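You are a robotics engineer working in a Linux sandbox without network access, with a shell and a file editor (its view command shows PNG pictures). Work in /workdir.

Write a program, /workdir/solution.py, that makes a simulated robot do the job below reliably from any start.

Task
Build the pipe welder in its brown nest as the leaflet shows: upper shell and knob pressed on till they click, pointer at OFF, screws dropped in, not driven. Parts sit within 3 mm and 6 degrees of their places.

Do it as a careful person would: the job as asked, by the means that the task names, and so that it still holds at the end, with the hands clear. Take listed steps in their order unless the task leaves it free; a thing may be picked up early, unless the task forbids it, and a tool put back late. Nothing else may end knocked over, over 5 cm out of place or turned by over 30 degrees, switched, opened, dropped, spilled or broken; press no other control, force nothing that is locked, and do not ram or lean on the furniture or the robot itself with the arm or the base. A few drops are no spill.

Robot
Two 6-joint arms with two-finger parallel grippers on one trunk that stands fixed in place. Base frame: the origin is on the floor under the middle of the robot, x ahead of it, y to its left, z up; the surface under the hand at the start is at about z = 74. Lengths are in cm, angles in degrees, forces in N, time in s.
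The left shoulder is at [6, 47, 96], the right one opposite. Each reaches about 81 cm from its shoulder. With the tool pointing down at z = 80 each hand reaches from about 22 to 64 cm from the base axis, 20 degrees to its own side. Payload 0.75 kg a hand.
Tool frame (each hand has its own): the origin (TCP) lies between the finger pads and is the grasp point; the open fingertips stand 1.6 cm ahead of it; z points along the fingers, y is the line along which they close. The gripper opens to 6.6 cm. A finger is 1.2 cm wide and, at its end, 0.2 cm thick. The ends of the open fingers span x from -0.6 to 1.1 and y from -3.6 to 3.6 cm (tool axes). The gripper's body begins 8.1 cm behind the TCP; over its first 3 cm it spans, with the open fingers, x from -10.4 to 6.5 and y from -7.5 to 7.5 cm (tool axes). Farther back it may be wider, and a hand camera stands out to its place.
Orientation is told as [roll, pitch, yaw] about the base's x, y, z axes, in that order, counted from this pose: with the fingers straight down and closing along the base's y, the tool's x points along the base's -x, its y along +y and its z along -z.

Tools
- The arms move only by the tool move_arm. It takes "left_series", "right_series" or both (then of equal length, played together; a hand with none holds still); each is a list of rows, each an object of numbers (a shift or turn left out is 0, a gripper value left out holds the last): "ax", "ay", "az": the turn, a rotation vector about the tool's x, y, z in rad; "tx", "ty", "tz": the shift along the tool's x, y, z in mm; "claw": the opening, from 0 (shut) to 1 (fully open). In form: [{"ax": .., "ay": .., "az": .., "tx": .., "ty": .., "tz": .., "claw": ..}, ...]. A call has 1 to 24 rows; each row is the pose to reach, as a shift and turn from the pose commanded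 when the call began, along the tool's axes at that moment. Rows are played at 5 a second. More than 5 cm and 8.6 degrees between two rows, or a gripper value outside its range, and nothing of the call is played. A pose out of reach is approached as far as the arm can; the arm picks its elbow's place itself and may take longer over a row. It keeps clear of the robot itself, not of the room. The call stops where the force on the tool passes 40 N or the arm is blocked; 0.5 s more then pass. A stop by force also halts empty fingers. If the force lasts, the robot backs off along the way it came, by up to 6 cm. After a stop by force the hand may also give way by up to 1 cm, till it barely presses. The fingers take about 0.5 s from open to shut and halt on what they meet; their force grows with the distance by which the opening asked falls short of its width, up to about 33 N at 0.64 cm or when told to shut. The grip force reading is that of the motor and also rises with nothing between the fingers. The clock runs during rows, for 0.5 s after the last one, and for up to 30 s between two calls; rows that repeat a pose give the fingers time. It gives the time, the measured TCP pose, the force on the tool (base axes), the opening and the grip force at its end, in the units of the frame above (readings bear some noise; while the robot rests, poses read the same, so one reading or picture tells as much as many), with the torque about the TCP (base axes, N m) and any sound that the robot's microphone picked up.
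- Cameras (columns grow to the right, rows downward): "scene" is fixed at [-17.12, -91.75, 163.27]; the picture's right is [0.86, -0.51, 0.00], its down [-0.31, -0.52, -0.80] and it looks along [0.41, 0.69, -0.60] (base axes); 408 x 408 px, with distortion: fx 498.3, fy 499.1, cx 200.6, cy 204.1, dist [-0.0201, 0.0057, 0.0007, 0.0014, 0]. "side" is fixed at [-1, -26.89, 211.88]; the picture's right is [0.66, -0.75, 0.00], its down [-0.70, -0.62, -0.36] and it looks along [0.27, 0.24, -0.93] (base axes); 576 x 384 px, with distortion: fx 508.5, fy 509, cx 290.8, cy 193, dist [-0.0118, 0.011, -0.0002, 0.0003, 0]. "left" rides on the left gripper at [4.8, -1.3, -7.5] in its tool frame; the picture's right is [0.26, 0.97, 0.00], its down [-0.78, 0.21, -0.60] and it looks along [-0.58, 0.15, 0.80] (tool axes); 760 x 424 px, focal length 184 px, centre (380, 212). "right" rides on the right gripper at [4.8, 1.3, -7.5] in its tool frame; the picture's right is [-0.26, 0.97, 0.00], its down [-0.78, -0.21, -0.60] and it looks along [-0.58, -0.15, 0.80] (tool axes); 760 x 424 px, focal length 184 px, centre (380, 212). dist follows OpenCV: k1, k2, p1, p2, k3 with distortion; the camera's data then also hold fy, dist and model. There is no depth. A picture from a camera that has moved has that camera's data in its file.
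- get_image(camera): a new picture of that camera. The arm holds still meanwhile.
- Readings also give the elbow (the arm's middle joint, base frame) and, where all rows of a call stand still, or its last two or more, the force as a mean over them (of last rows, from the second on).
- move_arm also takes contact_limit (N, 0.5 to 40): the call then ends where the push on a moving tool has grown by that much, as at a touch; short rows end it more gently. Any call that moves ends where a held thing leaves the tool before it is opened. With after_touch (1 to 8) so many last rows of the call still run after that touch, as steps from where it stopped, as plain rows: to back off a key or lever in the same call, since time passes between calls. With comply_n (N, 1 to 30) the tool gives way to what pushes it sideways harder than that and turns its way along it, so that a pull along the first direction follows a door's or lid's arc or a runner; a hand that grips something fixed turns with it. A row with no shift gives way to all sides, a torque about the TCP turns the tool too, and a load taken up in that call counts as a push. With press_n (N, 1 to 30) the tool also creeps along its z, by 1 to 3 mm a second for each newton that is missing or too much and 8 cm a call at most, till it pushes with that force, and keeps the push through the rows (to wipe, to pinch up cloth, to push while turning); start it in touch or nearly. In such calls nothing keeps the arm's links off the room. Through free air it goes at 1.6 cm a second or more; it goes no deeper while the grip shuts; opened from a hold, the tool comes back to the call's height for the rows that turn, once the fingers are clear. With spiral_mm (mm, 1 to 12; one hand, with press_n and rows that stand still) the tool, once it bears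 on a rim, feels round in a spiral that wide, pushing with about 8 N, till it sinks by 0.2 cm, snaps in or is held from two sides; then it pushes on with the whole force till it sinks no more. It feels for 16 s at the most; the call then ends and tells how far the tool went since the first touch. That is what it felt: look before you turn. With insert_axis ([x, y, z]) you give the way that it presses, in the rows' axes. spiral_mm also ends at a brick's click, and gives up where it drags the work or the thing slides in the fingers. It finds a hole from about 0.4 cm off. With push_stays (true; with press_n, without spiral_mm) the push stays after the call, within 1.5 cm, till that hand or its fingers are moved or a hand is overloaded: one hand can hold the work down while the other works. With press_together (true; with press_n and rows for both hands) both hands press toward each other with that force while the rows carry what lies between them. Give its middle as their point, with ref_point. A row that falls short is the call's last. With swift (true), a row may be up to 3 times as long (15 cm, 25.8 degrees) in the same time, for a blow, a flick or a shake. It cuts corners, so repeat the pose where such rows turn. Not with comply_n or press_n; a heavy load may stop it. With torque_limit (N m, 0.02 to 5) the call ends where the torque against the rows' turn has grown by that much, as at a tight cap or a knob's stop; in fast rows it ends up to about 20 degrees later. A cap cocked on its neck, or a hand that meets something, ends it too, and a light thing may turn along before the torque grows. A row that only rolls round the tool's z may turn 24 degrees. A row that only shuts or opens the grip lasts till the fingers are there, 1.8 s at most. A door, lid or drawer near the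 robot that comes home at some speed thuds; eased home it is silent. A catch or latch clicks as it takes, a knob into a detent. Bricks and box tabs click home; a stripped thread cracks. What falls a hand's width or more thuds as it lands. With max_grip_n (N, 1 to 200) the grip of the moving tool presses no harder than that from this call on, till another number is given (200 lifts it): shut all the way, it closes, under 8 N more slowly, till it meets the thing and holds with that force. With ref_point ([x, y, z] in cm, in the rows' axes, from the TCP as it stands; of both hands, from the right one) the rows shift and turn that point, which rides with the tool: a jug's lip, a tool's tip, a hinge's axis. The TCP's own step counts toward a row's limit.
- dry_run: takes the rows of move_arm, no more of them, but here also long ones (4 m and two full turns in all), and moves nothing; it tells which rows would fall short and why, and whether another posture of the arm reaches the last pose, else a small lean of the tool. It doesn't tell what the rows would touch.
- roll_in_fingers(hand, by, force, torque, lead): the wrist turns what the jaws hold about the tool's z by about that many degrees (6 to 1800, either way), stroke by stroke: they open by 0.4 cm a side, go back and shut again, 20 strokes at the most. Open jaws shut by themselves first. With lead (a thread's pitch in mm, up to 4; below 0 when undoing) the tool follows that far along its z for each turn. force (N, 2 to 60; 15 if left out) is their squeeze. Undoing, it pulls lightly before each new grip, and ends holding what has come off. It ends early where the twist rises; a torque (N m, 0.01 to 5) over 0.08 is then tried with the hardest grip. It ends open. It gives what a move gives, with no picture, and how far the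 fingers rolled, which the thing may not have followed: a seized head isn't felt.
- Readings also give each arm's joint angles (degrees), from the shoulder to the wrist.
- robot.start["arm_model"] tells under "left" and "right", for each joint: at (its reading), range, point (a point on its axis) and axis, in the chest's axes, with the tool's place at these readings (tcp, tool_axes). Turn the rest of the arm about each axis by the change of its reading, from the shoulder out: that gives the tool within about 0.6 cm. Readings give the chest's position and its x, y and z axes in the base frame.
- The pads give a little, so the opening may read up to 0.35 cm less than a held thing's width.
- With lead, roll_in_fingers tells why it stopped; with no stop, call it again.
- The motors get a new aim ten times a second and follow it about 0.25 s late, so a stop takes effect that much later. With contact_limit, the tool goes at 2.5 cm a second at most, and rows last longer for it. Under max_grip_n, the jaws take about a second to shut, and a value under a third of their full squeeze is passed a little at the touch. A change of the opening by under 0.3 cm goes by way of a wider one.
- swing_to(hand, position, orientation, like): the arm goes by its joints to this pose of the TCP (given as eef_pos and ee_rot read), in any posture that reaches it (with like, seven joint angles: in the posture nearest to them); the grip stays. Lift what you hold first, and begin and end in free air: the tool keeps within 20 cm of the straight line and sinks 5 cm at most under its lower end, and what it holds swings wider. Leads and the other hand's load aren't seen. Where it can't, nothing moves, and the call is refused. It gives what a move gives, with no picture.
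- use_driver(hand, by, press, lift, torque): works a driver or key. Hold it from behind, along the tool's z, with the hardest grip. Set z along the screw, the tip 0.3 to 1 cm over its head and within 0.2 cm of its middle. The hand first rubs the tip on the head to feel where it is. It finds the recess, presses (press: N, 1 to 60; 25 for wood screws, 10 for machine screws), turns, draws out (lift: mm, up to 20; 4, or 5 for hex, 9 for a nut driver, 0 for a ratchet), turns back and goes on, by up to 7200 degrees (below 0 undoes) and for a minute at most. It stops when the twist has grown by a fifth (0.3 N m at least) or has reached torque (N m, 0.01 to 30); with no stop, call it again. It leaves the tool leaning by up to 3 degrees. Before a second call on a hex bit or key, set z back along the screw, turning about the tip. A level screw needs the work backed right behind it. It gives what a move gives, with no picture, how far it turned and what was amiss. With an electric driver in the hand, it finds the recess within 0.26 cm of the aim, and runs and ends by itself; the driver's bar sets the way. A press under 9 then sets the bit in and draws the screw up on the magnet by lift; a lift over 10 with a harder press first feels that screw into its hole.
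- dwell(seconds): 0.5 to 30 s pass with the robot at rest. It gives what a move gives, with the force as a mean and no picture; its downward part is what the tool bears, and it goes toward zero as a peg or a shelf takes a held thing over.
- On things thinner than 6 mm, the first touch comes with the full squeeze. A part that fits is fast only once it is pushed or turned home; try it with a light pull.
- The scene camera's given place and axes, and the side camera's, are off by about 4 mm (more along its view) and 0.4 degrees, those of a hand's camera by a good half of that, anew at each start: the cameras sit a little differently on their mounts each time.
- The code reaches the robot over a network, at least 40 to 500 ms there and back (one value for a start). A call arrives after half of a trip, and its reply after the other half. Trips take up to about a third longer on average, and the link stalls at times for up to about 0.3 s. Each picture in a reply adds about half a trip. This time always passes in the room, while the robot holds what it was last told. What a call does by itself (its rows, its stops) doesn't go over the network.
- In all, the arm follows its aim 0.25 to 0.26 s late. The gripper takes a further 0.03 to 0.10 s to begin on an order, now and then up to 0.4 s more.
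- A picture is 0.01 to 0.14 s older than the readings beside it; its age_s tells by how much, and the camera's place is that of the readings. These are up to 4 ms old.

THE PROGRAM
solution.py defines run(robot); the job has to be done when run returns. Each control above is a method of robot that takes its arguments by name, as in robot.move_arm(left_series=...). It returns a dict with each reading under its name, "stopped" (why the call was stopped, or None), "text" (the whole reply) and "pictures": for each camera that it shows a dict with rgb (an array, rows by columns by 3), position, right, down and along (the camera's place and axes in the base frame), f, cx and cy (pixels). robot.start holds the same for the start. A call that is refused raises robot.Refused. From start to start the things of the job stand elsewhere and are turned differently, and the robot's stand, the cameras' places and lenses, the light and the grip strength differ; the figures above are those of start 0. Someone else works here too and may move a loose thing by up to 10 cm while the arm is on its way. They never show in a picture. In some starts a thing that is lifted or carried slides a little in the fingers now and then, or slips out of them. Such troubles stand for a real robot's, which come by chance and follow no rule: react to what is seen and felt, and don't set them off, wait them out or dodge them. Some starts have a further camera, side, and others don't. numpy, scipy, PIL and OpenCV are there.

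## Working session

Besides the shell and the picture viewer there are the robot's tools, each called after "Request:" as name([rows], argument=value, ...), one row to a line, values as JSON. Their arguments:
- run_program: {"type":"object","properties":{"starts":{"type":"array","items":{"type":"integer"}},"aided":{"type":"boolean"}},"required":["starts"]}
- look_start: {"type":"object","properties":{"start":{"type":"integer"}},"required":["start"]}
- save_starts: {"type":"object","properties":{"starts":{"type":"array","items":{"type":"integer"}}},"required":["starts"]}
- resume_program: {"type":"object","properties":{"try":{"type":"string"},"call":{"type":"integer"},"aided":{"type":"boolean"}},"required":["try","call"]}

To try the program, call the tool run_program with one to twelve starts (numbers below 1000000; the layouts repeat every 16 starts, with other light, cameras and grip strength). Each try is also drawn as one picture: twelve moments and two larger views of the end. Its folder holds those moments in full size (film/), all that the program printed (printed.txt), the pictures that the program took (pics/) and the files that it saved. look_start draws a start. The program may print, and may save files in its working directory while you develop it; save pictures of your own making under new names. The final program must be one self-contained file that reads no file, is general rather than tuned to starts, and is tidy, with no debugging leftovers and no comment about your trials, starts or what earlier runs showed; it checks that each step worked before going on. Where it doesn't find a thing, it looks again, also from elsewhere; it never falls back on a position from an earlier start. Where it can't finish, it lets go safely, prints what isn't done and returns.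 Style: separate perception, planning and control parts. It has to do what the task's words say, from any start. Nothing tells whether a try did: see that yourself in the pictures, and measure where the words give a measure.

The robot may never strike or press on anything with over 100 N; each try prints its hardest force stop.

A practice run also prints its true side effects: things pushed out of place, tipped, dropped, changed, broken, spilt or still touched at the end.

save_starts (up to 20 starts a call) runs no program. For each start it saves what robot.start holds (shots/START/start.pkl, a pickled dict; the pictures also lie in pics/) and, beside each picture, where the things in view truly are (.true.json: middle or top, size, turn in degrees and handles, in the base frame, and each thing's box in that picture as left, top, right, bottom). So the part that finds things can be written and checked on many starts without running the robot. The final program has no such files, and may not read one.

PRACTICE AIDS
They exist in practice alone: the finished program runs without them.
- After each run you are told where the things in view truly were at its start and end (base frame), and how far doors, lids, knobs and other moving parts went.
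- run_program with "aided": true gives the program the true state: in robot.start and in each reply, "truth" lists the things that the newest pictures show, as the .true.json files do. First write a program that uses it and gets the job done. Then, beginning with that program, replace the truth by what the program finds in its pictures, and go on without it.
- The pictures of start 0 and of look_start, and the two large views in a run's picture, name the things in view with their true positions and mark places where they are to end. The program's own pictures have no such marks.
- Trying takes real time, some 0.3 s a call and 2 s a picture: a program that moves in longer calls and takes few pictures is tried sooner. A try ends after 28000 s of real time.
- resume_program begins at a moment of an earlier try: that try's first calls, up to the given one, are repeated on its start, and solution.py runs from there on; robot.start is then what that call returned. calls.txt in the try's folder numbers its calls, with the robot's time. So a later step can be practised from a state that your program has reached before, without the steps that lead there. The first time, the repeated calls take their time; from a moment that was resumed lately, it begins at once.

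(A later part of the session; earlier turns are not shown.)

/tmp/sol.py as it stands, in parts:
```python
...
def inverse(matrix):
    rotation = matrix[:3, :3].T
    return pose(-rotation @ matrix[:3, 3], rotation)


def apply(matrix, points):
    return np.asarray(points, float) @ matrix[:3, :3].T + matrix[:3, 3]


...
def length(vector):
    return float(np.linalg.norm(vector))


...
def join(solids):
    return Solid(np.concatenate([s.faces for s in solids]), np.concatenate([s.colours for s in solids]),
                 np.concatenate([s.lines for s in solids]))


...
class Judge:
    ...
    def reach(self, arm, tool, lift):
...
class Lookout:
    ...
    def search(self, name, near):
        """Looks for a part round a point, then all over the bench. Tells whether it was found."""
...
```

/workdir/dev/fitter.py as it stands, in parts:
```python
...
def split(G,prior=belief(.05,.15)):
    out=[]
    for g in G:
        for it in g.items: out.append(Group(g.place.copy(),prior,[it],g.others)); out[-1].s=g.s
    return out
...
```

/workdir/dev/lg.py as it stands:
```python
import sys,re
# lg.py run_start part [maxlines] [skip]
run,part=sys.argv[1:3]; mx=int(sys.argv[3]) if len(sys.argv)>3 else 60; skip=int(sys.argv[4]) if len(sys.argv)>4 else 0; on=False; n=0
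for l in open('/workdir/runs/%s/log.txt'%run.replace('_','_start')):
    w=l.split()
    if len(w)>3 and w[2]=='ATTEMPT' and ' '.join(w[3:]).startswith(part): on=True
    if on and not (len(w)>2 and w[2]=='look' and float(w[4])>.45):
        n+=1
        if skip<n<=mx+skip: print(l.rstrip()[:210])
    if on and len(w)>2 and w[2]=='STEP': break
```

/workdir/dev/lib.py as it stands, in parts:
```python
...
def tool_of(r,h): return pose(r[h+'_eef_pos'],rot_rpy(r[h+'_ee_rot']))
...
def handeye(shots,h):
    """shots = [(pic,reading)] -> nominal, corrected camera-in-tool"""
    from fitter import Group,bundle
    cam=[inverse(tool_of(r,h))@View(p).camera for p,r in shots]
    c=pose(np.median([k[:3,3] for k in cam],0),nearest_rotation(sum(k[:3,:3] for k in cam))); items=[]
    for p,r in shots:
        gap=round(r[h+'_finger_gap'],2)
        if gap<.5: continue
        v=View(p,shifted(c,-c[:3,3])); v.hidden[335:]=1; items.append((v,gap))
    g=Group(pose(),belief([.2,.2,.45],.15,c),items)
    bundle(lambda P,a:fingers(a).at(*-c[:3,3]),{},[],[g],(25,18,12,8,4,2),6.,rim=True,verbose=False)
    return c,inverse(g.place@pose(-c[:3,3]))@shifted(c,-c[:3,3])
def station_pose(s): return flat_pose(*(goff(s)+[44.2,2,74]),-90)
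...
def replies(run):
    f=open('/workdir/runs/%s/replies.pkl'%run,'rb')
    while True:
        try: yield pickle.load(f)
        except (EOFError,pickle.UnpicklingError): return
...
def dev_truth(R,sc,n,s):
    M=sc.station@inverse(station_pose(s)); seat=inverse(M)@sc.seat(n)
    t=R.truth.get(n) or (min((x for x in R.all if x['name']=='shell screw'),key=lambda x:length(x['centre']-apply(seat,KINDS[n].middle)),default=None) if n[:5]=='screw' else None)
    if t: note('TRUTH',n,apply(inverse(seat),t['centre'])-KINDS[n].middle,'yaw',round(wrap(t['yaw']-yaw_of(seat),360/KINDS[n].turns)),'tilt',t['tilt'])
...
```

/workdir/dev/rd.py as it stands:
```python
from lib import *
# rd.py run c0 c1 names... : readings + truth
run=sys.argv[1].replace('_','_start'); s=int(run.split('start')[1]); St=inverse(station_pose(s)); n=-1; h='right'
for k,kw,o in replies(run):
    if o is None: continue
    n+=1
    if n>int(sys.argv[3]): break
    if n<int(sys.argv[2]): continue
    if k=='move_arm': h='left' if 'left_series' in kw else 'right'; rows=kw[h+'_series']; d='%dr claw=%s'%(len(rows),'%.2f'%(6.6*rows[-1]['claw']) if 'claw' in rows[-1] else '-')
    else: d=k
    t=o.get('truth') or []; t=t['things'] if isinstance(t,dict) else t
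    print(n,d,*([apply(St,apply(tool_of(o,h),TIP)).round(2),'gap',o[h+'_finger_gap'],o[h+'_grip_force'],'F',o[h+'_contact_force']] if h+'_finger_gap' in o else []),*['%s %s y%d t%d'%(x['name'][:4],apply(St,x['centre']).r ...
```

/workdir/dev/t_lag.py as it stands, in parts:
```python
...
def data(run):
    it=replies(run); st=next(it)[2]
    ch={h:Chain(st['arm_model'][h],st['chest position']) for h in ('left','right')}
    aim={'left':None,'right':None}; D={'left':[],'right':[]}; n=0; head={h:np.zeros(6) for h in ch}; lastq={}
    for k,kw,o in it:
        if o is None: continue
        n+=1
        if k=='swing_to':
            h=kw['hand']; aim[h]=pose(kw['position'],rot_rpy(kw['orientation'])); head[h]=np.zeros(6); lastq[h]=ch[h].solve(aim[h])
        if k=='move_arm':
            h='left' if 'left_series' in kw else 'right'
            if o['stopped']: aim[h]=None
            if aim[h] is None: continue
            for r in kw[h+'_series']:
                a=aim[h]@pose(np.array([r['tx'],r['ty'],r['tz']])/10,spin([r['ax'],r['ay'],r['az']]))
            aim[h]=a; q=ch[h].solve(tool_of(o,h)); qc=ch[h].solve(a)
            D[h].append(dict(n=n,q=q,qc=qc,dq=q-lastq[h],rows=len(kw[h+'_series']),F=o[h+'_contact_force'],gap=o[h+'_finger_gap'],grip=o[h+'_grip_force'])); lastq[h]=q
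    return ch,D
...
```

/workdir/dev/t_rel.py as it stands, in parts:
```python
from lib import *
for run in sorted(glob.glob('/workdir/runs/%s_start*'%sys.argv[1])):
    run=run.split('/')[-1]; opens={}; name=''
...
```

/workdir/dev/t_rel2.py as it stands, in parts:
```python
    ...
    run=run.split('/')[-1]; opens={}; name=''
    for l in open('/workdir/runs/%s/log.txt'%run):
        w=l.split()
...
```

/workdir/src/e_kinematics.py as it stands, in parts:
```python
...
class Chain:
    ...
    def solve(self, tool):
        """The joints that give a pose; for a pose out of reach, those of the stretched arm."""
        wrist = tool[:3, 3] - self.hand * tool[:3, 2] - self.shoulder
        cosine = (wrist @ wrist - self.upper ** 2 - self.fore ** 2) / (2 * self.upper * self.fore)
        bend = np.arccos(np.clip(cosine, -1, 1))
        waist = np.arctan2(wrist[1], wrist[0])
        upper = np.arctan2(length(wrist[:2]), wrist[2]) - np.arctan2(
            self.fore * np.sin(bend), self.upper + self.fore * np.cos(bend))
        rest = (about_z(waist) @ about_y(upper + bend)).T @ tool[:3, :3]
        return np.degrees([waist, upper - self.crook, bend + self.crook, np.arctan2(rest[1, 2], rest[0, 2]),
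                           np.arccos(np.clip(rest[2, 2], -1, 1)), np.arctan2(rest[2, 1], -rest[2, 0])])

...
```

```bash
cd /workdir/dev; cat > t_oor.py <<'E'
from lib import *
for run in sorted(glob.glob('/workdir/runs/%s_start*'%sys.argv[1])):
    run=run.split('/')[-1]; names={}
    for l in open('/workdir/runs/%s/log.txt'%run):
        w=l.split()
        if len(w)>3 and w[2]=='ATTEMPT': names[int(w[1][1:])]=w[3][:3]
    n=-1; cur='prep'; out=[]
    for k,kw,o in replies(run):
        if o is None: out.append('REFUSED'); continue
        n+=1
        m=re.search(r'(left|right) hand out of reach.*?\(row \d+: (.*?); short by (\S+) cm and (\S+)',o.get('text',''))
        if m: out.append('c%d %s %s %s %s/%s'%(n,cur,m[1][0],m[2][-12:],m[3],m[4]))
        elif 'out of reach' in o.get('text',''): out.append('c%d ?'%n)
        cur=names.get(n,cur)
    print(run,' | '.join(out)[:600])
E
python t_oor.py 025; python t_oor.py 024
```

```text
025_start18 
025_start21 
025_start22 
025_start23 
025_start25 
025_start27 
025_start30 c60 low l robot's body 0.4/0.0 | c61 low l robot's body 0.5/0.0 | c62 low l robot's body 0.5/0.0 | c63 low l robot's body 0.5/0.0
025_start31 
024_start16 
024_start17 
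024_start19 c147 gre l robot's body 0.8/0.0 | c149 gre l robot's body 1.4/1.0 | c150 gre l robot's body 0.6/1.0 | c151 gre l robot's body 0.5/0.0 | c152 gre l robot's body 0.5/1.0 | c157 gre l is stretched 0.8/0.0 | c164 gre r robot's body 1.9/0.0 | c166 gre r robot's body 1.7/1.0 | c167 gre r robot's body 0.5/1.0 | c168 gre r robot's body 0.4/0.0 | c169 gre r robot's body 0.4/0.0 | c181 gre l robot's body 0.9/0.0 | c183 gre l robot's body 1.8/1.0 | c184 gre l robot's body 0.5/1.0 | c185 gre l robot's body 0.4/0.0 | c186 gre l robot's body 0.4/1.0 | c191 gre l is stretched 0.9/0.0 | c201 gre r robot's bod
024_start20 
024_start24 c221 gre r robot's body 0.5/0.0 | c223 gre r robot's body 1.9/1.0 | c224 gre r robot's body 0.5/0.0 | c225 gre r robot's body 0.3/0.0 | c226 gre r robot's body 0.3/0.0 | c305 lam r robot's body 0.3/0.0 | c307 lam r robot's body 0.4/0.0 | c308 lam r robot's body 0.3/0.0 | c749 ter r robot's body 0.5/4.0 | c751 ter r robot's body 1.3/2.0 | c752 ter r robot's body 0.4/1.0 | c753 ter r robot's body 0.4/0.0 | c754 ter r robot's body 0.5/0.0 | c764 ter r robot's body 1.3/0.0 | c766 ter r robot's body 0.9/0.0 | c767 ter r robot's body 0.4/0.0 | c769 ter r robot's body 0.7/0.0 | c790 ter r robot's bod
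024_start26 
024_start28 
024_start29 c135 gre l robot's body 1.8/0.0 | c137 gre l robot's body 2.2/2.0 | c138 gre l robot's body 0.7/0.0 | c139 gre l robot's body 0.4/1.0 | c140 gre l robot's body 0.3/0.0 | c152 gre r robot's body 1.0/0.0 | c154 gre r robot's body 1.9/1.0 | c155 gre r robot's body 0.5/1.0 | c156 gre r robot's body 0.3/0.0 | c157 gre r robot's body 0.5/1.0 | c169 gre l robot's body 1.3/0.0 | c171 gre l robot's body 1.7/1.0 | c172 gre l robot's body 0.7/0.0 | c173 gre l robot's body 0.3/0.0 | c174 gre l robot's body 0.5/1.0 | c186 gre r robot's body 0.5/0.0 | c188 gre r robot's body 1.1/1.0 | c189 gre r robot's bod
```

```bash
cd /workdir/dev; cat fits.py; python fits.py 025_31 25 27 30 31 2>&1 | tail -2; python rd.py 025_31 120 137 green red| cut -c1-200
```

```text
from lib import *
ims=[]; run=None
for a in sys.argv[1:]:
    if '_' in a: run=a.replace('_','_start')
    else: ims.append(label(cv2.resize(cv2.imread('/workdir/runs/%s/fits/%03d.jpg'%(run,int(a)))[...,::-1],(300,300),interpolation=cv2.INTER_AREA),run[9:],295))
save(tile(ims,5))
120 4r claw=- [4.17 3.12 4.14] gap 0.29 33.0 F [1.8, 1.4, 1.6] gree [4.2 3.1 3.9] y151 t1 red  [4.3 2.1 2.5] y16 t0
121 get_image gree [4.3 3.1 3.8] y151 t2 red  [4.3 2.1 2.5] y16 t0
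122 6r claw=- [4.3  3.2  3.74] gap 0.29 32.7 F [-1.5, -1.4, 2.4] gree [4.4 3.2 3.5] y150 t1 red  [4.3 2.1 2.5] y16 t0
123 6r claw=- [4.38 3.33 3.69] gap 0.29 33.3 F [-7.5, -8.0, 1.4] gree [4.4 3.3 3.5] y150 t2 red  [4.3 2.1 2.5] y16 t0
124 6r claw=- [4.18 3.56 4.1 ] gap 0.29 32.9 F [1.3, 1.9, 1.9] gree [4.3 3.5 3.9] y150 t1 red  [4.3 2.1 2.5] y16 t0
125 6r claw=- [4.22 3.52 3.29] gap 0.29 33.3 F [3.1, 2.5, 1.1] gree [4.3 3.5 3.1] y150 t2 red  [4.3 2.1 2.5] y16 t0
126 3r claw=- [4.2  3.54 3.09] gap 0.29 33.2 F [0.3, 0.2, 1.1] gree [4.3 3.5 2.9] y150 t1 red  [4.2 2.1 2.5] y16 t0
127 1r claw=- [4.21 3.53 3.06] gap 0.29 33.1 F [0.4, -0.4, 1.8] gree [4.3 3.5 2.9] y150 t1 red  [4.2 2.1 2.5] y16 t0
128 1r claw=- [4.04 3.52 3.71] gap 0.29 32.9 F [-6.3, -9.0, 0.5] gree [4.1 3.5 3.5] y150 t2 red  [4.3 2.1 2.5] y16 t0
129 1r claw=1.62 [3.97 3.55 3.6 ] gap 1.58 0.0 F [-1.8, 0.3, -0.2] gree [4.1 3.6 2.7] y142 t15 red  [4.3 2.1 2.5] y16 t0
130 6r claw=- [3.63 3.72 6.11] gap 1.58 0.1 F [2.0, 2.0, -1.7] gree [4.1 3.6 2.7] y142 t14 red  [4.3 2.1 2.5] y16 t0
131 1r claw=3.08 [3.64 3.75 6.03] gap 3.1 0.1 F [10.4, 11.5, -2.2] gree [4.1 3.6 2.7] y142 t14 red  [4.3 2.1 2.5] y16 t0
132 get_image gree [4.1 3.6 2.7] y142 t14 red  [4.3 2.1 2.5] y16 t0
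133 24r claw=6.60 [4.55 0.56 7.5 ] gap 6.59 0.0 F [6.6, 7.3, -2.9] gree [4.1 3.6 2.7] y142 t14 red  [4.3 2.1 2.5] y16 t0
134 5r claw=6.60 [4.8  0.08 6.77] gap 6.59 0.1 F [6.3, 6.8, 0.8] gree [4.1 3.6 2.7] y142 t14 red  [4.3 2.1 2.5] y16 t0
135 get_image gree [4.1 3.6 2.7] y142 t14 red  [4.3 2.1 2.5] y16 t0
136 18r claw=6.60 [7.26 2.99 6.98] gap 6.59 0.0 F [2.6, 3.2, 0.7] gree [4.1 3.6 2.7] y142 t14 red  [4.3 2.1 2.5] y16 t0
137 get_image gree [4.1 3.6 2.7] y142 t14 red  [4.3 2.1 2.5] y16 t0
```

View /workdir/v/a.png

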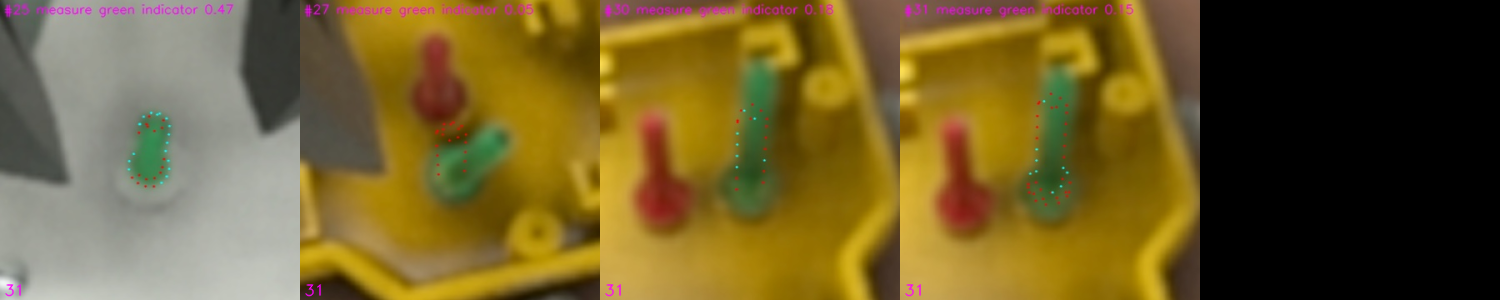

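```bash
cd /workdir; python dev/lg.py 025_18 mica 42 | cut -c1-200; echo; python dev/lg.py 025_18 term 26 | cut -c1-170
```

```text
282 c157 ATTEMPT mica shield 0
282 c157 PLAN mica shield right 0.19 0 0 True 0.64
286 c159 measure mica shield 0.10 73 [0.0 -0.3 0.0|0.1 0.0 -0.0] #42
295 c164 grip mica shield [0.01 -0.00 -0.00] 0.10 20.50 4.10
297 c166 held mica shield 0.44 50 [-0.0 0.2 0.1|-0.3 0.1 0.2]  #43
301 c168 measure lower shell 0.50 1204 [0.3 -0.3 0.0|-0.0 -0.0 -0.3] #44
301 c168 held mica shield 0.27 50 [0.0 -0.0 -0.0|-0.1 0.0 -0.2]  #45
310 c173 TRY mica shield no (-0.1 -0.7 2.7 F1) land (-0.3 -0.6 1.7 F7) ease (-0.4 -0.5 1.7 F6) raster (-0.7 0.4 1.4 F6)
311 c175 look right 0.40 618 [-0.1 0.0 -0.2|-0.0 -0.0 -0.0]
311 c175 measure lower shell 0.48 1220 [0.1 -0.2 0.1|0.0 0.0 0.2] #46
311 c175 held mica shield 0.24 50 [0.0 0.0 0.0|-0.2 0.0 -0.1]  #47
322 c181 TRY mica shield no (0.2 1.0 2.2 F2) land (-0.1 1.1 1.7 F9) ease (-0.2 1.2 1.7 F7) raster (1.2 -1.2 -1.1 F1) (1.1 -1.1 -1.2 F2)
323 c183 measure lower shell 0.50 1211 [-0.4 0.6 -0.0|0.0 0.0 0.2] #48
323 c183 held mica shield 0.28 50 [0.0 0.0 0.0|-0.1 0.1 -0.1]  #49
334 c189 TRY mica shield no (1.0 -0.4 3.1 F2) land (0.9 -0.5 1.7 F7) ease (0.8 -0.4 1.7 F6) raster (-0.7 0.4 1.3 F6)
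336 c191 measure lower shell 0.49 1221 [0.4 -0.6 -0.1|-0.0 -0.0 -0.7] #50
336 c191 held mica shield 0.27 50 [0.0 -0.0 -0.0|0.0 0.1 -0.1]  #51
346 c196 TRY mica shield no (0.1 1.1 3.0 F2) land (0.4 1.2 0.2 F5) raster (-0.4 0.3 -0.3 F7)
348 c198 measure lower shell 0.50 1231 [-0.2 0.5 0.1|-0.0 -0.0 0.4] #52
348 c198 held mica shield 0.30 50 [-0.0 0.0 -0.0|0.0 -0.0 -0.0]  #53
355 c201 TRY mica shield no (0.1 -1.5 1.7 F3) land (0.0 -1.5 1.6 F6) raster (-3.1 0.6 1.4 F7)
356 c203 measure lower shell 0.48 1231 [0.6 0.6 -0.0|-0.0 0.0 0.3] #54
356 c203 held mica shield 0.31 50 [0.0 0.0 0.0|-0.1 -0.1 -0.1]  #55
364 c208 TRY mica shield no (0.3 1.0 2.7 F2) land (-0.7 1.4 1.9 F9) ease (-0.7 1.5 1.9 F7) raster (1.2 -0.5 -0.9 F2) (0.8 -0.3 -1.3 F2)
366 c210 look right 0.19 652 [0.0 0.0 0.0|0.0 0.0 0.0]
366 c210 measure lower shell 0.42 1217 [0.7 -0.0 0.9|-0.0 -0.0 0.2] #56
366 c210 held mica shield 0.27 50 [-0.1 0.0 -0.0|-0.0 -0.1 -0.0]  #57
375 c215 TRY mica shield no (-0.3 -0.9 3.4 F1) land (-0.1 -1.4 2.4 F6) ease (-0.3 -1.1 2.5 F7) raster (-1.5 0.8 1.9 F7)
376 c217 look right 0.32 631 [0.0 0.0 0.0|0.0 0.0 0.0]
376 c217 measure lower shell 0.45 1218 [-0.3 -0.5 -0.2|-0.0 0.0 -0.8] #58
376 c217 held mica shield 0.22 50 [0.0 -0.0 -0.0|0.0 0.0 -0.1]  #59
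386 c222 TRY mica shield no (-0.2 0.8 3.3 F2) land (-0.4 0.4 2.8 F7) ease (-0.4 0.4 2.8 F7) raster (-0.9 0.4 2.6 F10)
387 c224 measure lower shell 0.50 1227 [-0.9 -0.5 -0.5|0.0 0.0 -0.0] #60
387 c224 held mica shield 0.33 50 [0.0 -0.0 -0.0|0.0 0.1 -0.1]  #61
400 c231 TRY mica shield no (-0.2 -0.5 3.9 F1) land (-0.1 -0.7 0.9 F8) ease (-0.1 -0.6 0.9 F7) raster (-0.3 -1.1 0.2 F4) (-0.3 -1.1 0.1 F6)
401 c233 measure lower shell 0.48 1213 [0.1 0.5 -0.1|-0.0 0.0 -0.1] #62
401 c233 held mica shield 0.28 50 [0.1 0.0 0.0|0.0 0.3 -0.0]  #63
411 c239 TRY mica shield no (0.1 1.0 2.4 F1) land (-0.2 1.0 1.3 F9) ease (-0.2 1.1 1.3 F7) raster (0.7 -0.8 0.2 F4) (0.2 -0.5 -1.2 F2)
411 c239 MISHAP the mica shield doesn't go in
411 c239 ATTEMPT mica shield 1
428 c248 open 1.39 1.40 0.20 -0.70
441 c254 close mica shield sc 1.2 q 0.32 sup 0.41 [-6.1 -12.7 0.1|-90.4 0.3 -0.1] lean 90 #64

723 c411 ATTEMPT terminal block 0
732 c415 close terminal block sc 1.4 q 0.33 sup 0.48 [-0.1 0.2 -0.0|-0.0 -0.0 0.5] lean 0 #98
732 c415 PLAN terminal block right 1.58 0 0 True 1.37
740 c418 measure terminal block 0.42 118 [2.1 1.1 0.0|-0.1 0.0 -0.4] #99
740 c418 shows terminal block 0.38 of 4.2
750 c424 grip terminal block [-0.13 -0.10 -0.17] 1.90 21.10 5.50
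753 c426 MISHAP the fingers missed the terminal block
753 c426 ATTEMPT terminal block 1
765 c431 close terminal block sc 1.8 q 0.47 sup 0.53 [-5.6 -6.6 7.8|-110.9 -62.4 -127.3] lean 90 #100
765 c431 PLAN terminal block right 2.18 110 0 False 36.82
771 c433 measure terminal block 0.67 93 [-0.3 -0.1 -0.1|1.0 -0.7 -0.4] #101
771 c433 shows terminal block 0.47 of 5.9
777 c437 grip terminal block [-0.01 0.04 -0.09] 2.11 19.50 2.80
779 c439 held terminal block 0.35 90 [-0.2 0.0 -0.3|0.0 -0.4 0.0]  #102
787 c442 held terminal block 0.56 86 [-0.4 0.1 -0.3|0.1 0.9 0.0]  #103
792 c447 open 3.38 3.41 0.00 -1.00
794 c448 ATTEMPT terminal block 2
806 c453 close terminal block sc 1.5 q 0.51 sup 0.43 [-23.4 -2.4 -0.0|-1.3 -1.1 -179.1] lean 90 #104
806 c453 PLAN terminal block right 2.18 52 0 False 42.60
817 c455 measure terminal block 0.70 108 [-0.1 0.1 -0.0|-0.0 0.0 -0.3] #105
817 c455 shows terminal block 0.75 of 5.4
823 c459 grip terminal block [-0.06 -0.06 -0.06] 2.11 19.90 4.40
825 c461 held terminal block 0.57 114 [-0.1 -0.1 -0.4|0.1 -0.1 -0.2]  #106
830 c463 look right 0.42 215 [-0.0 -0.0 0.1|-0.0 -0.0 -0.0]
830 c463 held terminal block 0.38 116 [-1.2 -0.0 1.1|0.0 -5.4 -0.1] other 0.30 #107
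838 c470 open 3.38 3.41 0.10 0.70
```

```bash
cd /workdir; python dev/lg.py 025_22 rock 46 | grep -v found | cut -c1-200; echo; python dev/lg.py 025_27 'screw 3' 16 | cut -c1-200; echo; python dev/lg.py 025_30 'screw 1' 22 | cut -c1-200;
```

```text
789 c394 ATTEMPT rocker switch 0
799 c398 close rocker switch sc 1.5 q 0.64 sup 0.41 [0.3 -0.4 0.4|-2.2 -2.9 -2.5] lean 21 #106
799 c398 PLAN rocker switch right 1.82 0 0 True 16.15
812 c400 measure rocker switch 0.46 131 [-0.2 0.1 -0.2|0.0 -0.0 0.2] #107
812 c400 shows rocker switch 0.61 of 4.0
820 c404 grip rocker switch [0.09 -0.05 0.02] 1.73 26.10 1.70
823 c406 held rocker switch 0.24 129 [-0.1 0.2 0.8|0.2 -0.1 0.2]  #108
827 c408 measure lower shell 0.48 406 [-0.6 -0.8 -0.1|0.0 0.0 -0.1] #109
827 c408 held rocker switch 0.14 130 [0.1 0.1 0.1|0.0 0.1 0.0]  #110
835 c412 TRY rocker switch IN (0.1 0.5 1.7 F1) land (0.1 0.5 -2.0 F3) (-0.3 1.0 -2.3 F4)
835 c413 held rocker switch 0.16 129 [0.0 0.0 0.0|0.0 0.1 0.1]  #111
835 c413 in (-0.3 1.0 -2.3 F4) 0.42
839 c415 wiggle (-0.9 1.9 -2.6 F10)
842 c416 wiggle (0.5 0.6 -2.5 F10)
844 c417 wiggle (0.9 0.4 -2.5 F8)
844 c417 down (0.9 0.4 -2.5 F8)
846 c419 measure lower shell 0.47 407 [0.3 0.2 0.0|-0.0 0.0 -0.4] #112
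846 c419 held rocker switch 0.13 131 [0.0 0.0 -0.0|0.0 0.1 0.0]  #113
859 c425 TRY rocker switch no (-0.3 -0.1 2.9 F2) land (-0.8 0.3 0.8 F7) ease (-0.9 0.4 0.7 F8) sweep (0.6 -1.1 0.9 F6) raster (-1.6 1.4 0.7 F8)
860 c427 measure lower shell 0.46 407 [0.3 0.0 -0.0|-0.0 0.0 0.9] #114
860 c427 held rocker switch 0.17 136 [-0.2 0.1 3.2|-0.1 -0.2 0.2] other 0.03 #115
871 c432 TRY rocker switch IN (-0.3 0.7 3.1 F3) land (-0.8 1.2 -1.2 F2) (-0.9 1.2 -2.2 F2)
871 c433 held rocker switch 0.22 128 [-0.0 0.2 0.0|-0.1 -0.0 0.1]  #116
871 c433 in (-0.9 1.1 -2.3 F2) 0.35
876 c435 wiggle (-1.3 0.9 -3.0 F8)
879 c437 wiggle (-0.7 0.3 -3.3 F13)
882 c438 wiggle (-1.3 0.5 -4.3 F10)
882 c438 down (-1.3 0.5 -4.3 F10)
884 c440 open 3.02 3.05 0.10 -0.80
887 c443 measure rocker switch 0.18 159 [0.2 0.7 0.8|-0.0 0.0 0.2] #117
887 c443 measure rocker switch 0.22 164 [0.1 0.3 0.1|0.1 -0.2 0.3] #118
887 c443 measure rocker switch 0.19 170 [0.1 0.2 0.0|0.1 -0.3 -0.1] #119
887 c443 ATTEMPT rocker switch 1
897 c447 measure rocker switch 0.20 229 [0.3 0.9 0.9|-0.2 0.1 -0.0] #120
897 c447 measure rocker switch 0.21 235 [0.1 0.2 0.1|0.0 -0.1 -0.0] #121
897 c447 measure rocker switch 0.16 246 [0.0 0.1 0.1|-0.0 0.0 0.1] #122
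926 c461 measure rocker switch 0.20 233 [0.3 0.8 0.8|-0.0 -0.0 -0.0] #124
926 c461 measure rocker switch 0.20 237 [0.1 0.1 0.0|-0.0 -0.2 0.0] #125
926 c461 measure rocker switch 0.17 248 [0.0 0.2 -0.0|-0.0 -0.4 0.2] #126
946 c470 look left 0.38 236 [0.0 0.0 0.0|0.0 0.0 0.0]
949 c472 look left 0.45 383 [0.1 0.0 0.0|-0.0 0.0 -0.0]

1121 c648 ATTEMPT screw 3 0
1121 c648 PLAN screw 3 right 0.55 16 0 True 9.89
1124 c650 measure screw 3 0.38 42 [0.1 -0.0 0.0|-0.0 0.0 0.0] #189
1134 c655 grip screw 3 [0.02 -0.09 -0.07] 0.46 16.20 0.10
1136 c656 STOPPED stopped in row 7 (right hand): the held thing left the tool; the commanded pose is now the measured one
1136 c656 MISHAP stopped in row 7 (right hand): the held thing left the tool; the commanded pose is now the measured one
1136 c656 ATTEMPT screw 3 1
1174 c681 look left 0.35 206 [0.0 0.0 0.0|0.0 0.0 0.0]
1210 c706 look right 0.00 0 [0.0 0.0 0.0|0.0 0.0 0.0]
1210 c706 STEP screw 3 False cpu 112.48

1001 c622 ATTEMPT screw 1 0
1001 c622 PLAN screw 1 left 0.55 24 0 True 13.31
1010 c625 measure screw 1 0.46 42 [0.1 0.0 0.0|0.0 0.0 -0.0] #187
1015 c628 grip screw 1 [-0.01 -0.01 0.06] 0.50 6.80 2.90
1020 c632 measure upper shell 0.54 208 [0.3 0.2 0.0|0.0 0.0 0.4] #188
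1020 c632 rod 0.48 [-0.00 -0.05] 0.04 [-0.07 0.04] 0.05 2.36 #189
1028 c637 TRY screw 1 no (-0.1 0.2 3.3 F3) land (0.2 0.0 -0.4 F3) (0.2 0.0 -0.6 F5)
1031 c641 measure upper shell 0.57 241 [-0.2 0.0 0.0|-0.0 -0.0 -0.1] #190
1031 c641 rod 0.48 [-0.00 -0.02] 0.04 [0.09 0.15] 0.03 4.87 #191
1037 c645 TRY screw 1 IN (-0.8 -0.6 0.4 F1) land (0.1 -0.0 -2.6 F5)
1037 c646 hole -0.03 -0.16 0.03 (0.1 -0.0 -2.6 F5) #192
1037 c646 in (0.1 -0.0 -2.6 F5) 0.46
1041 c649 STOPPED stopped in row 3 (left hand): the held thing left the tool; the commanded pose is now the measured one
1041 c649 MISHAP stopped in row 3 (left hand): the held thing left the tool; the commanded pose is now the measured one
1041 c649 ATTEMPT screw 1 1
1056 c656 measure screw 1 0.05 46 [-0.0 0.0 0.0|-0.0 -0.0 -0.0] #193
1056 c656 measure screw 1 0.08 51 [0.0 0.0 -0.0|0.1 0.2 -0.0] #194
1056 c656 measure screw 1 0.07 54 [0.0 -0.0 -0.0|0.1 0.0 -0.0] #195
1077 c668 SOUND thud
1084 c675 look left 0.43 261 [-0.0 -0.0 0.0|-0.0 0.0 0.0]
1116 c700 TRUTH screw 1 [0.05 8.62 -2.56] yaw 0 tilt 0
1116 c700 STEP screw 1 False cpu 104.68
```

```bash
cd /workdir/dev; python fits.py 025_18 42 43 45 47 99 025_22 106 107 108 110 111 115 117 120 025_30 189 192; python rd.py 025_18 157 182 mica | cut -c1-150;  python rd.py 025_22 402 416 rock | cut -c1-150
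```

```text
157 get_image mica [35.  14.2  2. ] y0 t0
158 16r claw=2.50 [35.13 14.12  4.46] gap 2.5 0.1 F [2.2, -0.5, 1.8] mica [35.  14.2  2. ] y0 t0
159 get_image mica [35.  14.2  2. ] y0 t0
160 6r claw=1.09 [34.95 14.5   2.99] gap 1.1 0.1 F [-0.2, 0.6, 2.6] mica [35.  14.2  2. ] y0 t0
161 6r claw=1.09 [35.29 14.12  2.61] gap 1.1 0.0 F [-0.4, -0.4, 2.1] mica [35.  14.2  2. ] y0 t0
162 6r claw=1.09 [35.15 13.92  2.59] gap 1.1 0.0 F [-2.8, -0.6, 1.4] mica [35.  14.2  2. ] y0 t0
163 6r claw=1.09 [35.16 14.1   2.69] gap 1.1 0.1 F [-1.5, -0.5, 1.9] mica [35.  14.2  2. ] y0 t0
164 1r claw=0.00 [35.15 14.19  2.64] gap 0.1 20.5 F [2.9, 0.0, 4.1] mica [35.  14.2  2. ] y0 t1
165 7r claw=- [35.09 14.03  6.16] gap 0.1 21.4 F [0.2, 0.8, -4.7] mica [35.  14.1  5.5] y0 t0
166 get_image mica [35.  14.1  5.5] y0 t0
167 16r claw=- [2.79 2.47 6.08] gap 0.1 21.2 F [0.8, 0.0, 2.0] mica [2.2 2.7 5. ] y0 t0
168 get_image mica [2.2 2.7 5. ] y0 t0
169 6r claw=- [2.76 2.6  5.15] gap 0.1 21.2 F [-2.9, -3.1, 2.1] mica [2.2 2.8 4. ] y0 t3
170 6r claw=- [2.85 2.64 5.2 ] gap 0.1 21.4 F [-1.4, -1.3, 1.4] mica [2.3 2.8 4.1] y0 t3
171 3r claw=- [2.83 2.65 5.1 ] gap 0.1 20.7 F [0.4, -1.2, 6.9] mica [2.3 2.8 4. ] y0 t3
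172 1r claw=- [2.82 2.66 5.1 ] gap 0.1 20.7 F [-2.5, -3.0, 5.7] mica [2.3 2.8 4. ] y0 t3
173 14r claw=- [2.8  2.72 5.04] gap 0.1 20.9 F [2.3, 1.7, 5.6] mica [2.2 2.9 3.9] y0 t2
174 3r claw=- [2.87 2.6  5.68] gap 0.1 20.5 F [3.2, 2.5, -3.8] mica [2.3 2.8 4.6] y0 t2
175 get_image mica [2.3 2.8 4.6] y0 t2
176 6r claw=- [2.96 2.78 5.22] gap 0.1 20.7 F [0.3, 1.0, 1.2] mica [2.3 3.  4.3] y0 t3
177 6r claw=- [3.08 2.64 4.93] gap 0.1 21.1 F [0.7, -0.2, 2.3] mica [2.4 2.8 4. ] y0 t3
178 3r claw=- [3.05 2.66 4.88] gap 0.1 20.8 F [1.9, 2.1, 8.9] mica [2.3 2.9 4. ] y0 t3
179 1r claw=- [3.04 2.67 4.88] gap 0.1 21.1 F [-0.3, -0.2, 7.3] mica [2.3 2.9 4. ] y0 t3
180 14r claw=- [3.15 2.44 4.62] gap 0.11 21.0 F [-1.7, -2.6, 1.3] mica [2.4 2.7 3.7] y0 t2
181 2r claw=- [3.14 2.44 4.6 ] gap 0.1 19.9 F [-0.2, 0.0, 2.5] mica [2.4 2.7 3.7] y0 t2
182 4r claw=- [3.06 2.52 5.55] gap 0.1 20.9 F [5.1, 4.2, -4.0] mica [2.4 2.7 4.6] y0 t3
402 6r claw=2.72 [20.36  3.43  0.98] gap 2.7 0.1 F [-3.4, -3.3, 1.5] rock [20.4  4.   1.2] y60 t21
403 1r claw=1.72 [20.36  3.47  0.98] gap 1.81 3.7 F [-2.4, -2.5, 1.6] rock [20.4  3.7  1.4] y60 t17
404 1r claw=0.00 [20.34  3.53  0.96] gap 1.73 26.1 F [-2.0, -1.7, 1.7] rock [20.3  3.8  1.3] y60 t17
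405 7r claw=- [20.4   3.5   4.52] gap 1.73 26.7 F [2.3, 1.8, -3.2] rock [20.4  3.7  4.9] y60 t17
406 get_image rock [20.4  3.7  4.9] y60 t17
407 13r claw=- [11.64  3.84  4.96] gap 1.73 26.5 F [0.9, 1.1, 2.4] rock [11.8  4.   5.1] y91 t4
408 get_image rock [11.8  4.   5. ] y91 t4
409 6r claw=- [11.51  4.02  4.17] gap 1.73 26.8 F [0.1, 0.4, 1.5] rock [11.6  4.1  4.3] y90 t4
410 6r claw=- [11.7   3.98  4.02] gap 1.73 26.1 F [0.4, -0.3, 1.3] rock [11.9  4.1  4.1] y90 t4
411 3r claw=- [11.7   3.98  3.65] gap 1.73 26.6 F [0.0, -0.7, 2.7] rock [11.9  4.1  3.7] y90 t4
412 2r claw=- [11.66  4.03  3.62] gap 1.73 26.8 F [1.7, 0.4, 3.9] rock [11.8  4.2  3.7] y90 t5
413 get_image rock [11.8  4.2  3.7] y90 t5
414 3r claw=- [11.61  4.11  3.59] gap 1.73 25.7 F [-0.9, -1.4, 11.8] rock [11.8  4.2  3.7] y90 t5
415 7r claw=- [11.6   4.12  3.59] gap 1.73 25.8 F [1.1, -0.1, 10.5] rock [11.8  4.2  3.7] y90 t5
416 7r claw=- [11.73  3.99  3.6 ] gap 1.73 26.5 F [1.6, 0.0, 9.5] rock [11.9  4.1  3.7] y90 t4
```

View /workdir/v/a.png

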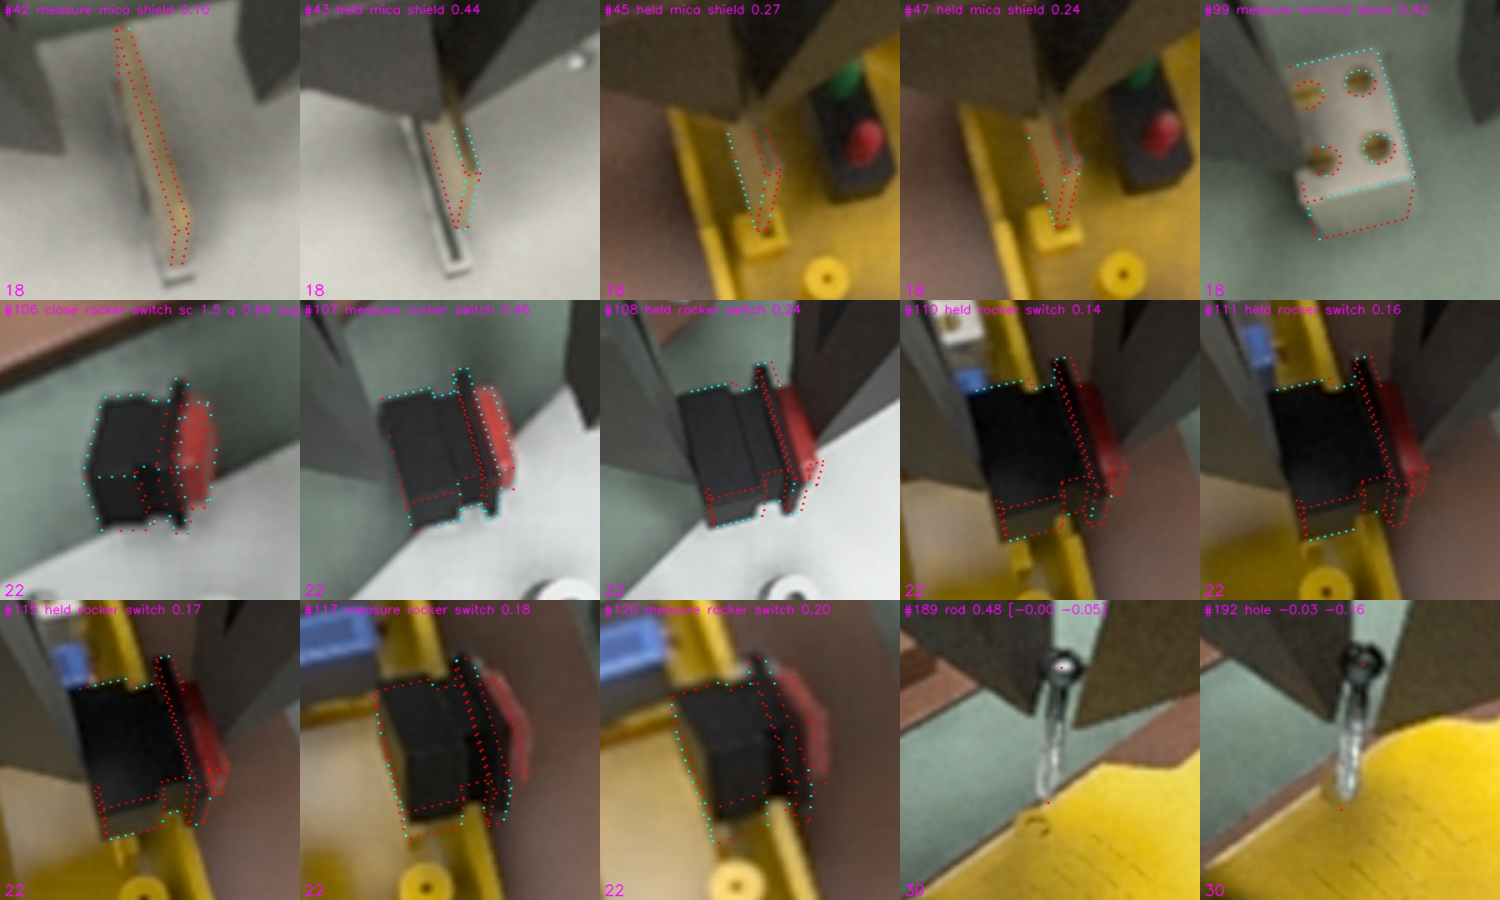

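```bash
cd /workdir/dev; cat > rs.py <<'E'
from lib import *
# rs.py run c0 c1 : readings + the screw nearest to the tip
run=sys.argv[1].replace('_','_start'); s=int(run.split('start')[1]); St=inverse(station_pose(s)); n=-1; h='right'; tip=None
for k,kw,o in replies(run):
    if o is None: continue
    n+=1
    if n>int(sys.argv[3]): break
    if k=='move_arm': h='left' if 'left_series' in kw else 'right'; rows=kw[h+'_series']; d='%dr claw=%s'%(len(rows),'%.2f'%(6.6*rows[-1]['claw']) if 'claw' in rows[-1] else '-'); tip=apply(tool_of(o,h),TIP)
    else: continue
    if n<int(sys.argv[2]): continue
    t=o.get('truth') or []; t=t['things'] if isinstance(t,dict) else t
    x=min((x for x in t if x['name']=='shell screw'),key=lambda x:length(x['centre']-tip))
    print(n,d,apply(St,tip).round(2),'gap',o[h+'_finger_gap'],o[h+'_grip_force'],'F',o[h+'_contact_force'],apply(St,x['centre']).round(2),'t',x['tilt'],'dz %.1f'%(x['centre'][2]-tip[2]))
E
python rs.py 025_30 626 651; echo; python rs.py 025_30 738 757; echo; python rs.py 025_27 651 658; python -c "
from lib import *
print([ (SHELL_IN_NEST@KINDS['screw %d'%i].seat)[:3,3] for i in range(1,6)])"
```

```text
626 6r claw=1.45 [-6.55 13.72  2.84] gap 1.49 0.0 F [-6.2, 5.5, 2.9] [-7.  13.5  1.7] t 0 dz -1.1
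627 6r claw=1.45 [-6.48 13.66  2.78] gap 1.49 0.0 F [-5.4, 4.9, 2.3] [-7.  13.5  1.7] t 0 dz -1.1
628 1r claw=0.25 [-6.47 13.7   2.78] gap 0.5 6.8 F [-5.4, 4.6, 2.9] [-7.  13.5  1.7] t 1 dz -1.1
629 7r claw=- [-6.47 13.61  6.01] gap 0.48 6.2 F [0.0, 0.6, -3.9] [-7.  13.5  5. ] t 2 dz -1.0
631 10r claw=- [4.19 4.77 7.9 ] gap 0.48 6.3 F [-3.3, 3.5, 1.6] [3.5 4.8 6.8] t 2 dz -1.1
633 6r claw=- [4.16 4.88 7.58] gap 0.48 6.3 F [1.6, -2.3, 2.4] [3.4 4.9 6.6] t 1 dz -1.0
634 6r claw=- [4.31 4.83 7.22] gap 0.48 6.3 F [0.4, 0.5, 1.1] [3.6 4.9 6.2] t 1 dz -1.0
635 6r claw=- [4.27 4.92 7.55] gap 0.48 6.5 F [1.5, -2.3, 3.0] [3.6 5.  6.5] t 4 dz -1.1
636 5r claw=- [4.3  4.9  7.18] gap 0.48 6.0 F [1.7, -0.5, 2.8] [3.6 5.  6.2] t 4 dz -1.0
637 2r claw=- [4.3  4.9  7.16] gap 0.48 6.4 F [-5.1, 7.8, 5.4] [3.6 5.  6.1] t 4 dz -1.1
638 4r claw=- [4.42 4.94 8.21] gap 0.48 5.8 F [0.4, -0.5, -3.8] [3.8 5.  7.2] t 4 dz -1.0
640 4r claw=- [4.52 4.97 9.48] gap 0.48 6.1 F [1.4, -2.1, -3.5] [3.9 5.1 8.4] t 4 dz -1.1
642 6r claw=- [4.21 4.83 7.07] gap 0.48 6.3 F [5.6, -7.4, 3.7] [3.4 4.8 6.1] t 4 dz -1.0
643 6r claw=- [4.23 4.83 7.63] gap 0.48 6.4 F [-1.7, 2.2, 1.1] [3.4 4.8 6.7] t 3 dz -0.9
644 6r claw=- [4.21 4.79 7.21] gap 0.48 6.5 F [-2.7, 4.0, 1.3] [3.4 4.8 6.4] t 3 dz -0.8
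645 2r claw=- [4.29 4.84 6.91] gap 0.48 6.4 F [5.5, -6.8, 5.1] [3.5 4.8 6.1] t 4 dz -0.8
647 3r claw=- [4.38 4.88 6.88] gap 0.48 6.8 F [2.5, -4.0, 3.4] [3.5 4.8 6.1] t 6 dz -0.8
648 3r claw=- [4.5  4.98 6.68] gap 0.5 6.7 F [6.1, -8.9, 5.9] [3.6 4.9 6.1] t 10 dz -0.6
649 3r claw=- [4.23 4.82 5.66] gap 0.24 1.2 F [6.9, -8.1, 0.7] [3.5 4.9 6.1] t 6 dz 0.4
650 6r claw=- [4.7  5.15 9.46] gap 0.22 0.8 F [0.0, 0.1, -3.7] [3.9 5.2 9.9] t 4 dz 0.4

739 6r claw=- [ 1.47 -5.49  7.29] gap 0.48 6.4 F [0.0, 0.9, 2.8] [ 1.6 -5.   6.7] t 3 dz -0.6
740 6r claw=- [ 1.91 -5.4   7.07] gap 0.48 6.1 F [0.6, 0.9, 2.7] [ 2.1 -4.9  6.4] t 2 dz -0.7
741 6r claw=- [ 1.78 -5.38  7.02] gap 0.48 6.2 F [0.2, -1.6, 1.9] [ 1.9 -4.9  6.4] t 3 dz -0.6
742 3r claw=- [ 1.8  -5.41  6.92] gap 0.48 6.6 F [0.1, 0.7, 2.1] [ 2.  -5.   6.3] t 3 dz -0.6
743 2r claw=- [ 1.84 -5.42  6.77] gap 0.48 6.4 F [-0.7, -0.3, 3.5] [ 2.  -5.   6.1] t 2 dz -0.7
744 2r claw=- [ 1.79 -5.4   6.76] gap 0.48 6.1 F [0.2, -1.1, 6.3] [ 2.  -5.   6.1] t 2 dz -0.7
745 4r claw=- [ 1.81 -5.58  7.73] gap 0.48 6.3 F [1.8, 2.3, -2.8] [ 2.  -5.1  7.1] t 3 dz -0.6
747 4r claw=- [ 1.89 -5.56  8.75] gap 0.48 6.0 F [0.0, 0.5, -4.2] [ 2.  -5.1  8.1] t 3 dz -0.6
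749 6r claw=- [ 1.92 -5.41  7.18] gap 0.48 6.8 F [-0.2, -0.1, 1.3] [ 2.1 -4.9  6.6] t 3 dz -0.6
750 4r claw=- [ 1.9  -5.44  6.8 ] gap 0.48 6.0 F [-0.1, 1.6, 2.3] [ 2.1 -5.   6.2] t 3 dz -0.6
751 2r claw=- [ 1.89 -5.43  6.71] gap 0.48 5.9 F [0.8, 1.2, 4.4] [ 2.1 -5.   6.1] t 3 dz -0.6
752 3r claw=- [ 1.82 -5.37  6.6 ] gap 0.48 6.6 F [0.8, 0.2, 5.5] [ 2.  -5.   6.1] t 4 dz -0.5
754 3r claw=- [ 1.84 -5.38  6.07] gap 0.29 2.0 F [0.4, 0.4, 4.1] [ 2.  -5.   6.1] t 1 dz 0.0
755 3r claw=- [ 1.94 -5.41  5.69] gap 0.24 1.2 F [-1.9, -3.3, -0.3] [ 2.1 -5.   6.1] t 2 dz 0.4
756 5r claw=- [ 1.27 -5.11  8.26] gap 0.24 0.9 F [1.9, 1.9, -2.5] [ 1.4 -4.7  8.7] t 4 dz 0.4

651 6r claw=1.45 [ 0.4  13.59  1.97] gap 1.39 0.0 F [-5.8, -4.9, 1.9] [ 0.  13.5  1.7] t 0 dz -0.3
652 6r claw=1.45 [ 0.37 14.13  2.14] gap 1.39 0.1 F [-0.1, 0.2, 1.6] [ 0.  13.5  1.7] t 0 dz -0.4
653 6r claw=1.45 [ 0.44 13.95  2.14] gap 1.39 0.1 F [1.1, 0.4, 1.4] [ 0.  13.5  1.7] t 0 dz -0.4
654 6r claw=1.45 [ 0.32 13.88  2.  ] gap 1.39 0.0 F [0.5, -0.5, 2.3] [ 0.  13.5  1.7] t 0 dz -0.3
655 1r claw=0.25 [ 0.3  13.89  1.88] gap 0.46 16.2 F [4.4, 2.2, 0.1] [-0.2 13.7  1.8] t 3 dz -0.1
656 7r claw=- [ 0.31 13.95  4.96] gap 0.22 0.0 F [2.3, 2.4, 2.6] [-0.3 13.7  1.9] t 5 dz -3.1
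657 5r claw=- [-0.05 14.28  7.33] gap 0.22 0.1 F [3.5, 2.5, -4.1] [-0.3 13.7  1.9] t 6 dz -5.4
[array([3.51 , 4.935, 2.9  ]), array([3.075, 0.16 , 2.9  ]), array([ 1.985, -4.875,  2.9  ]), array([ 4.883, -4.995,  2.9  ]), array([13.485,  3.445,  2.9  ])]
```

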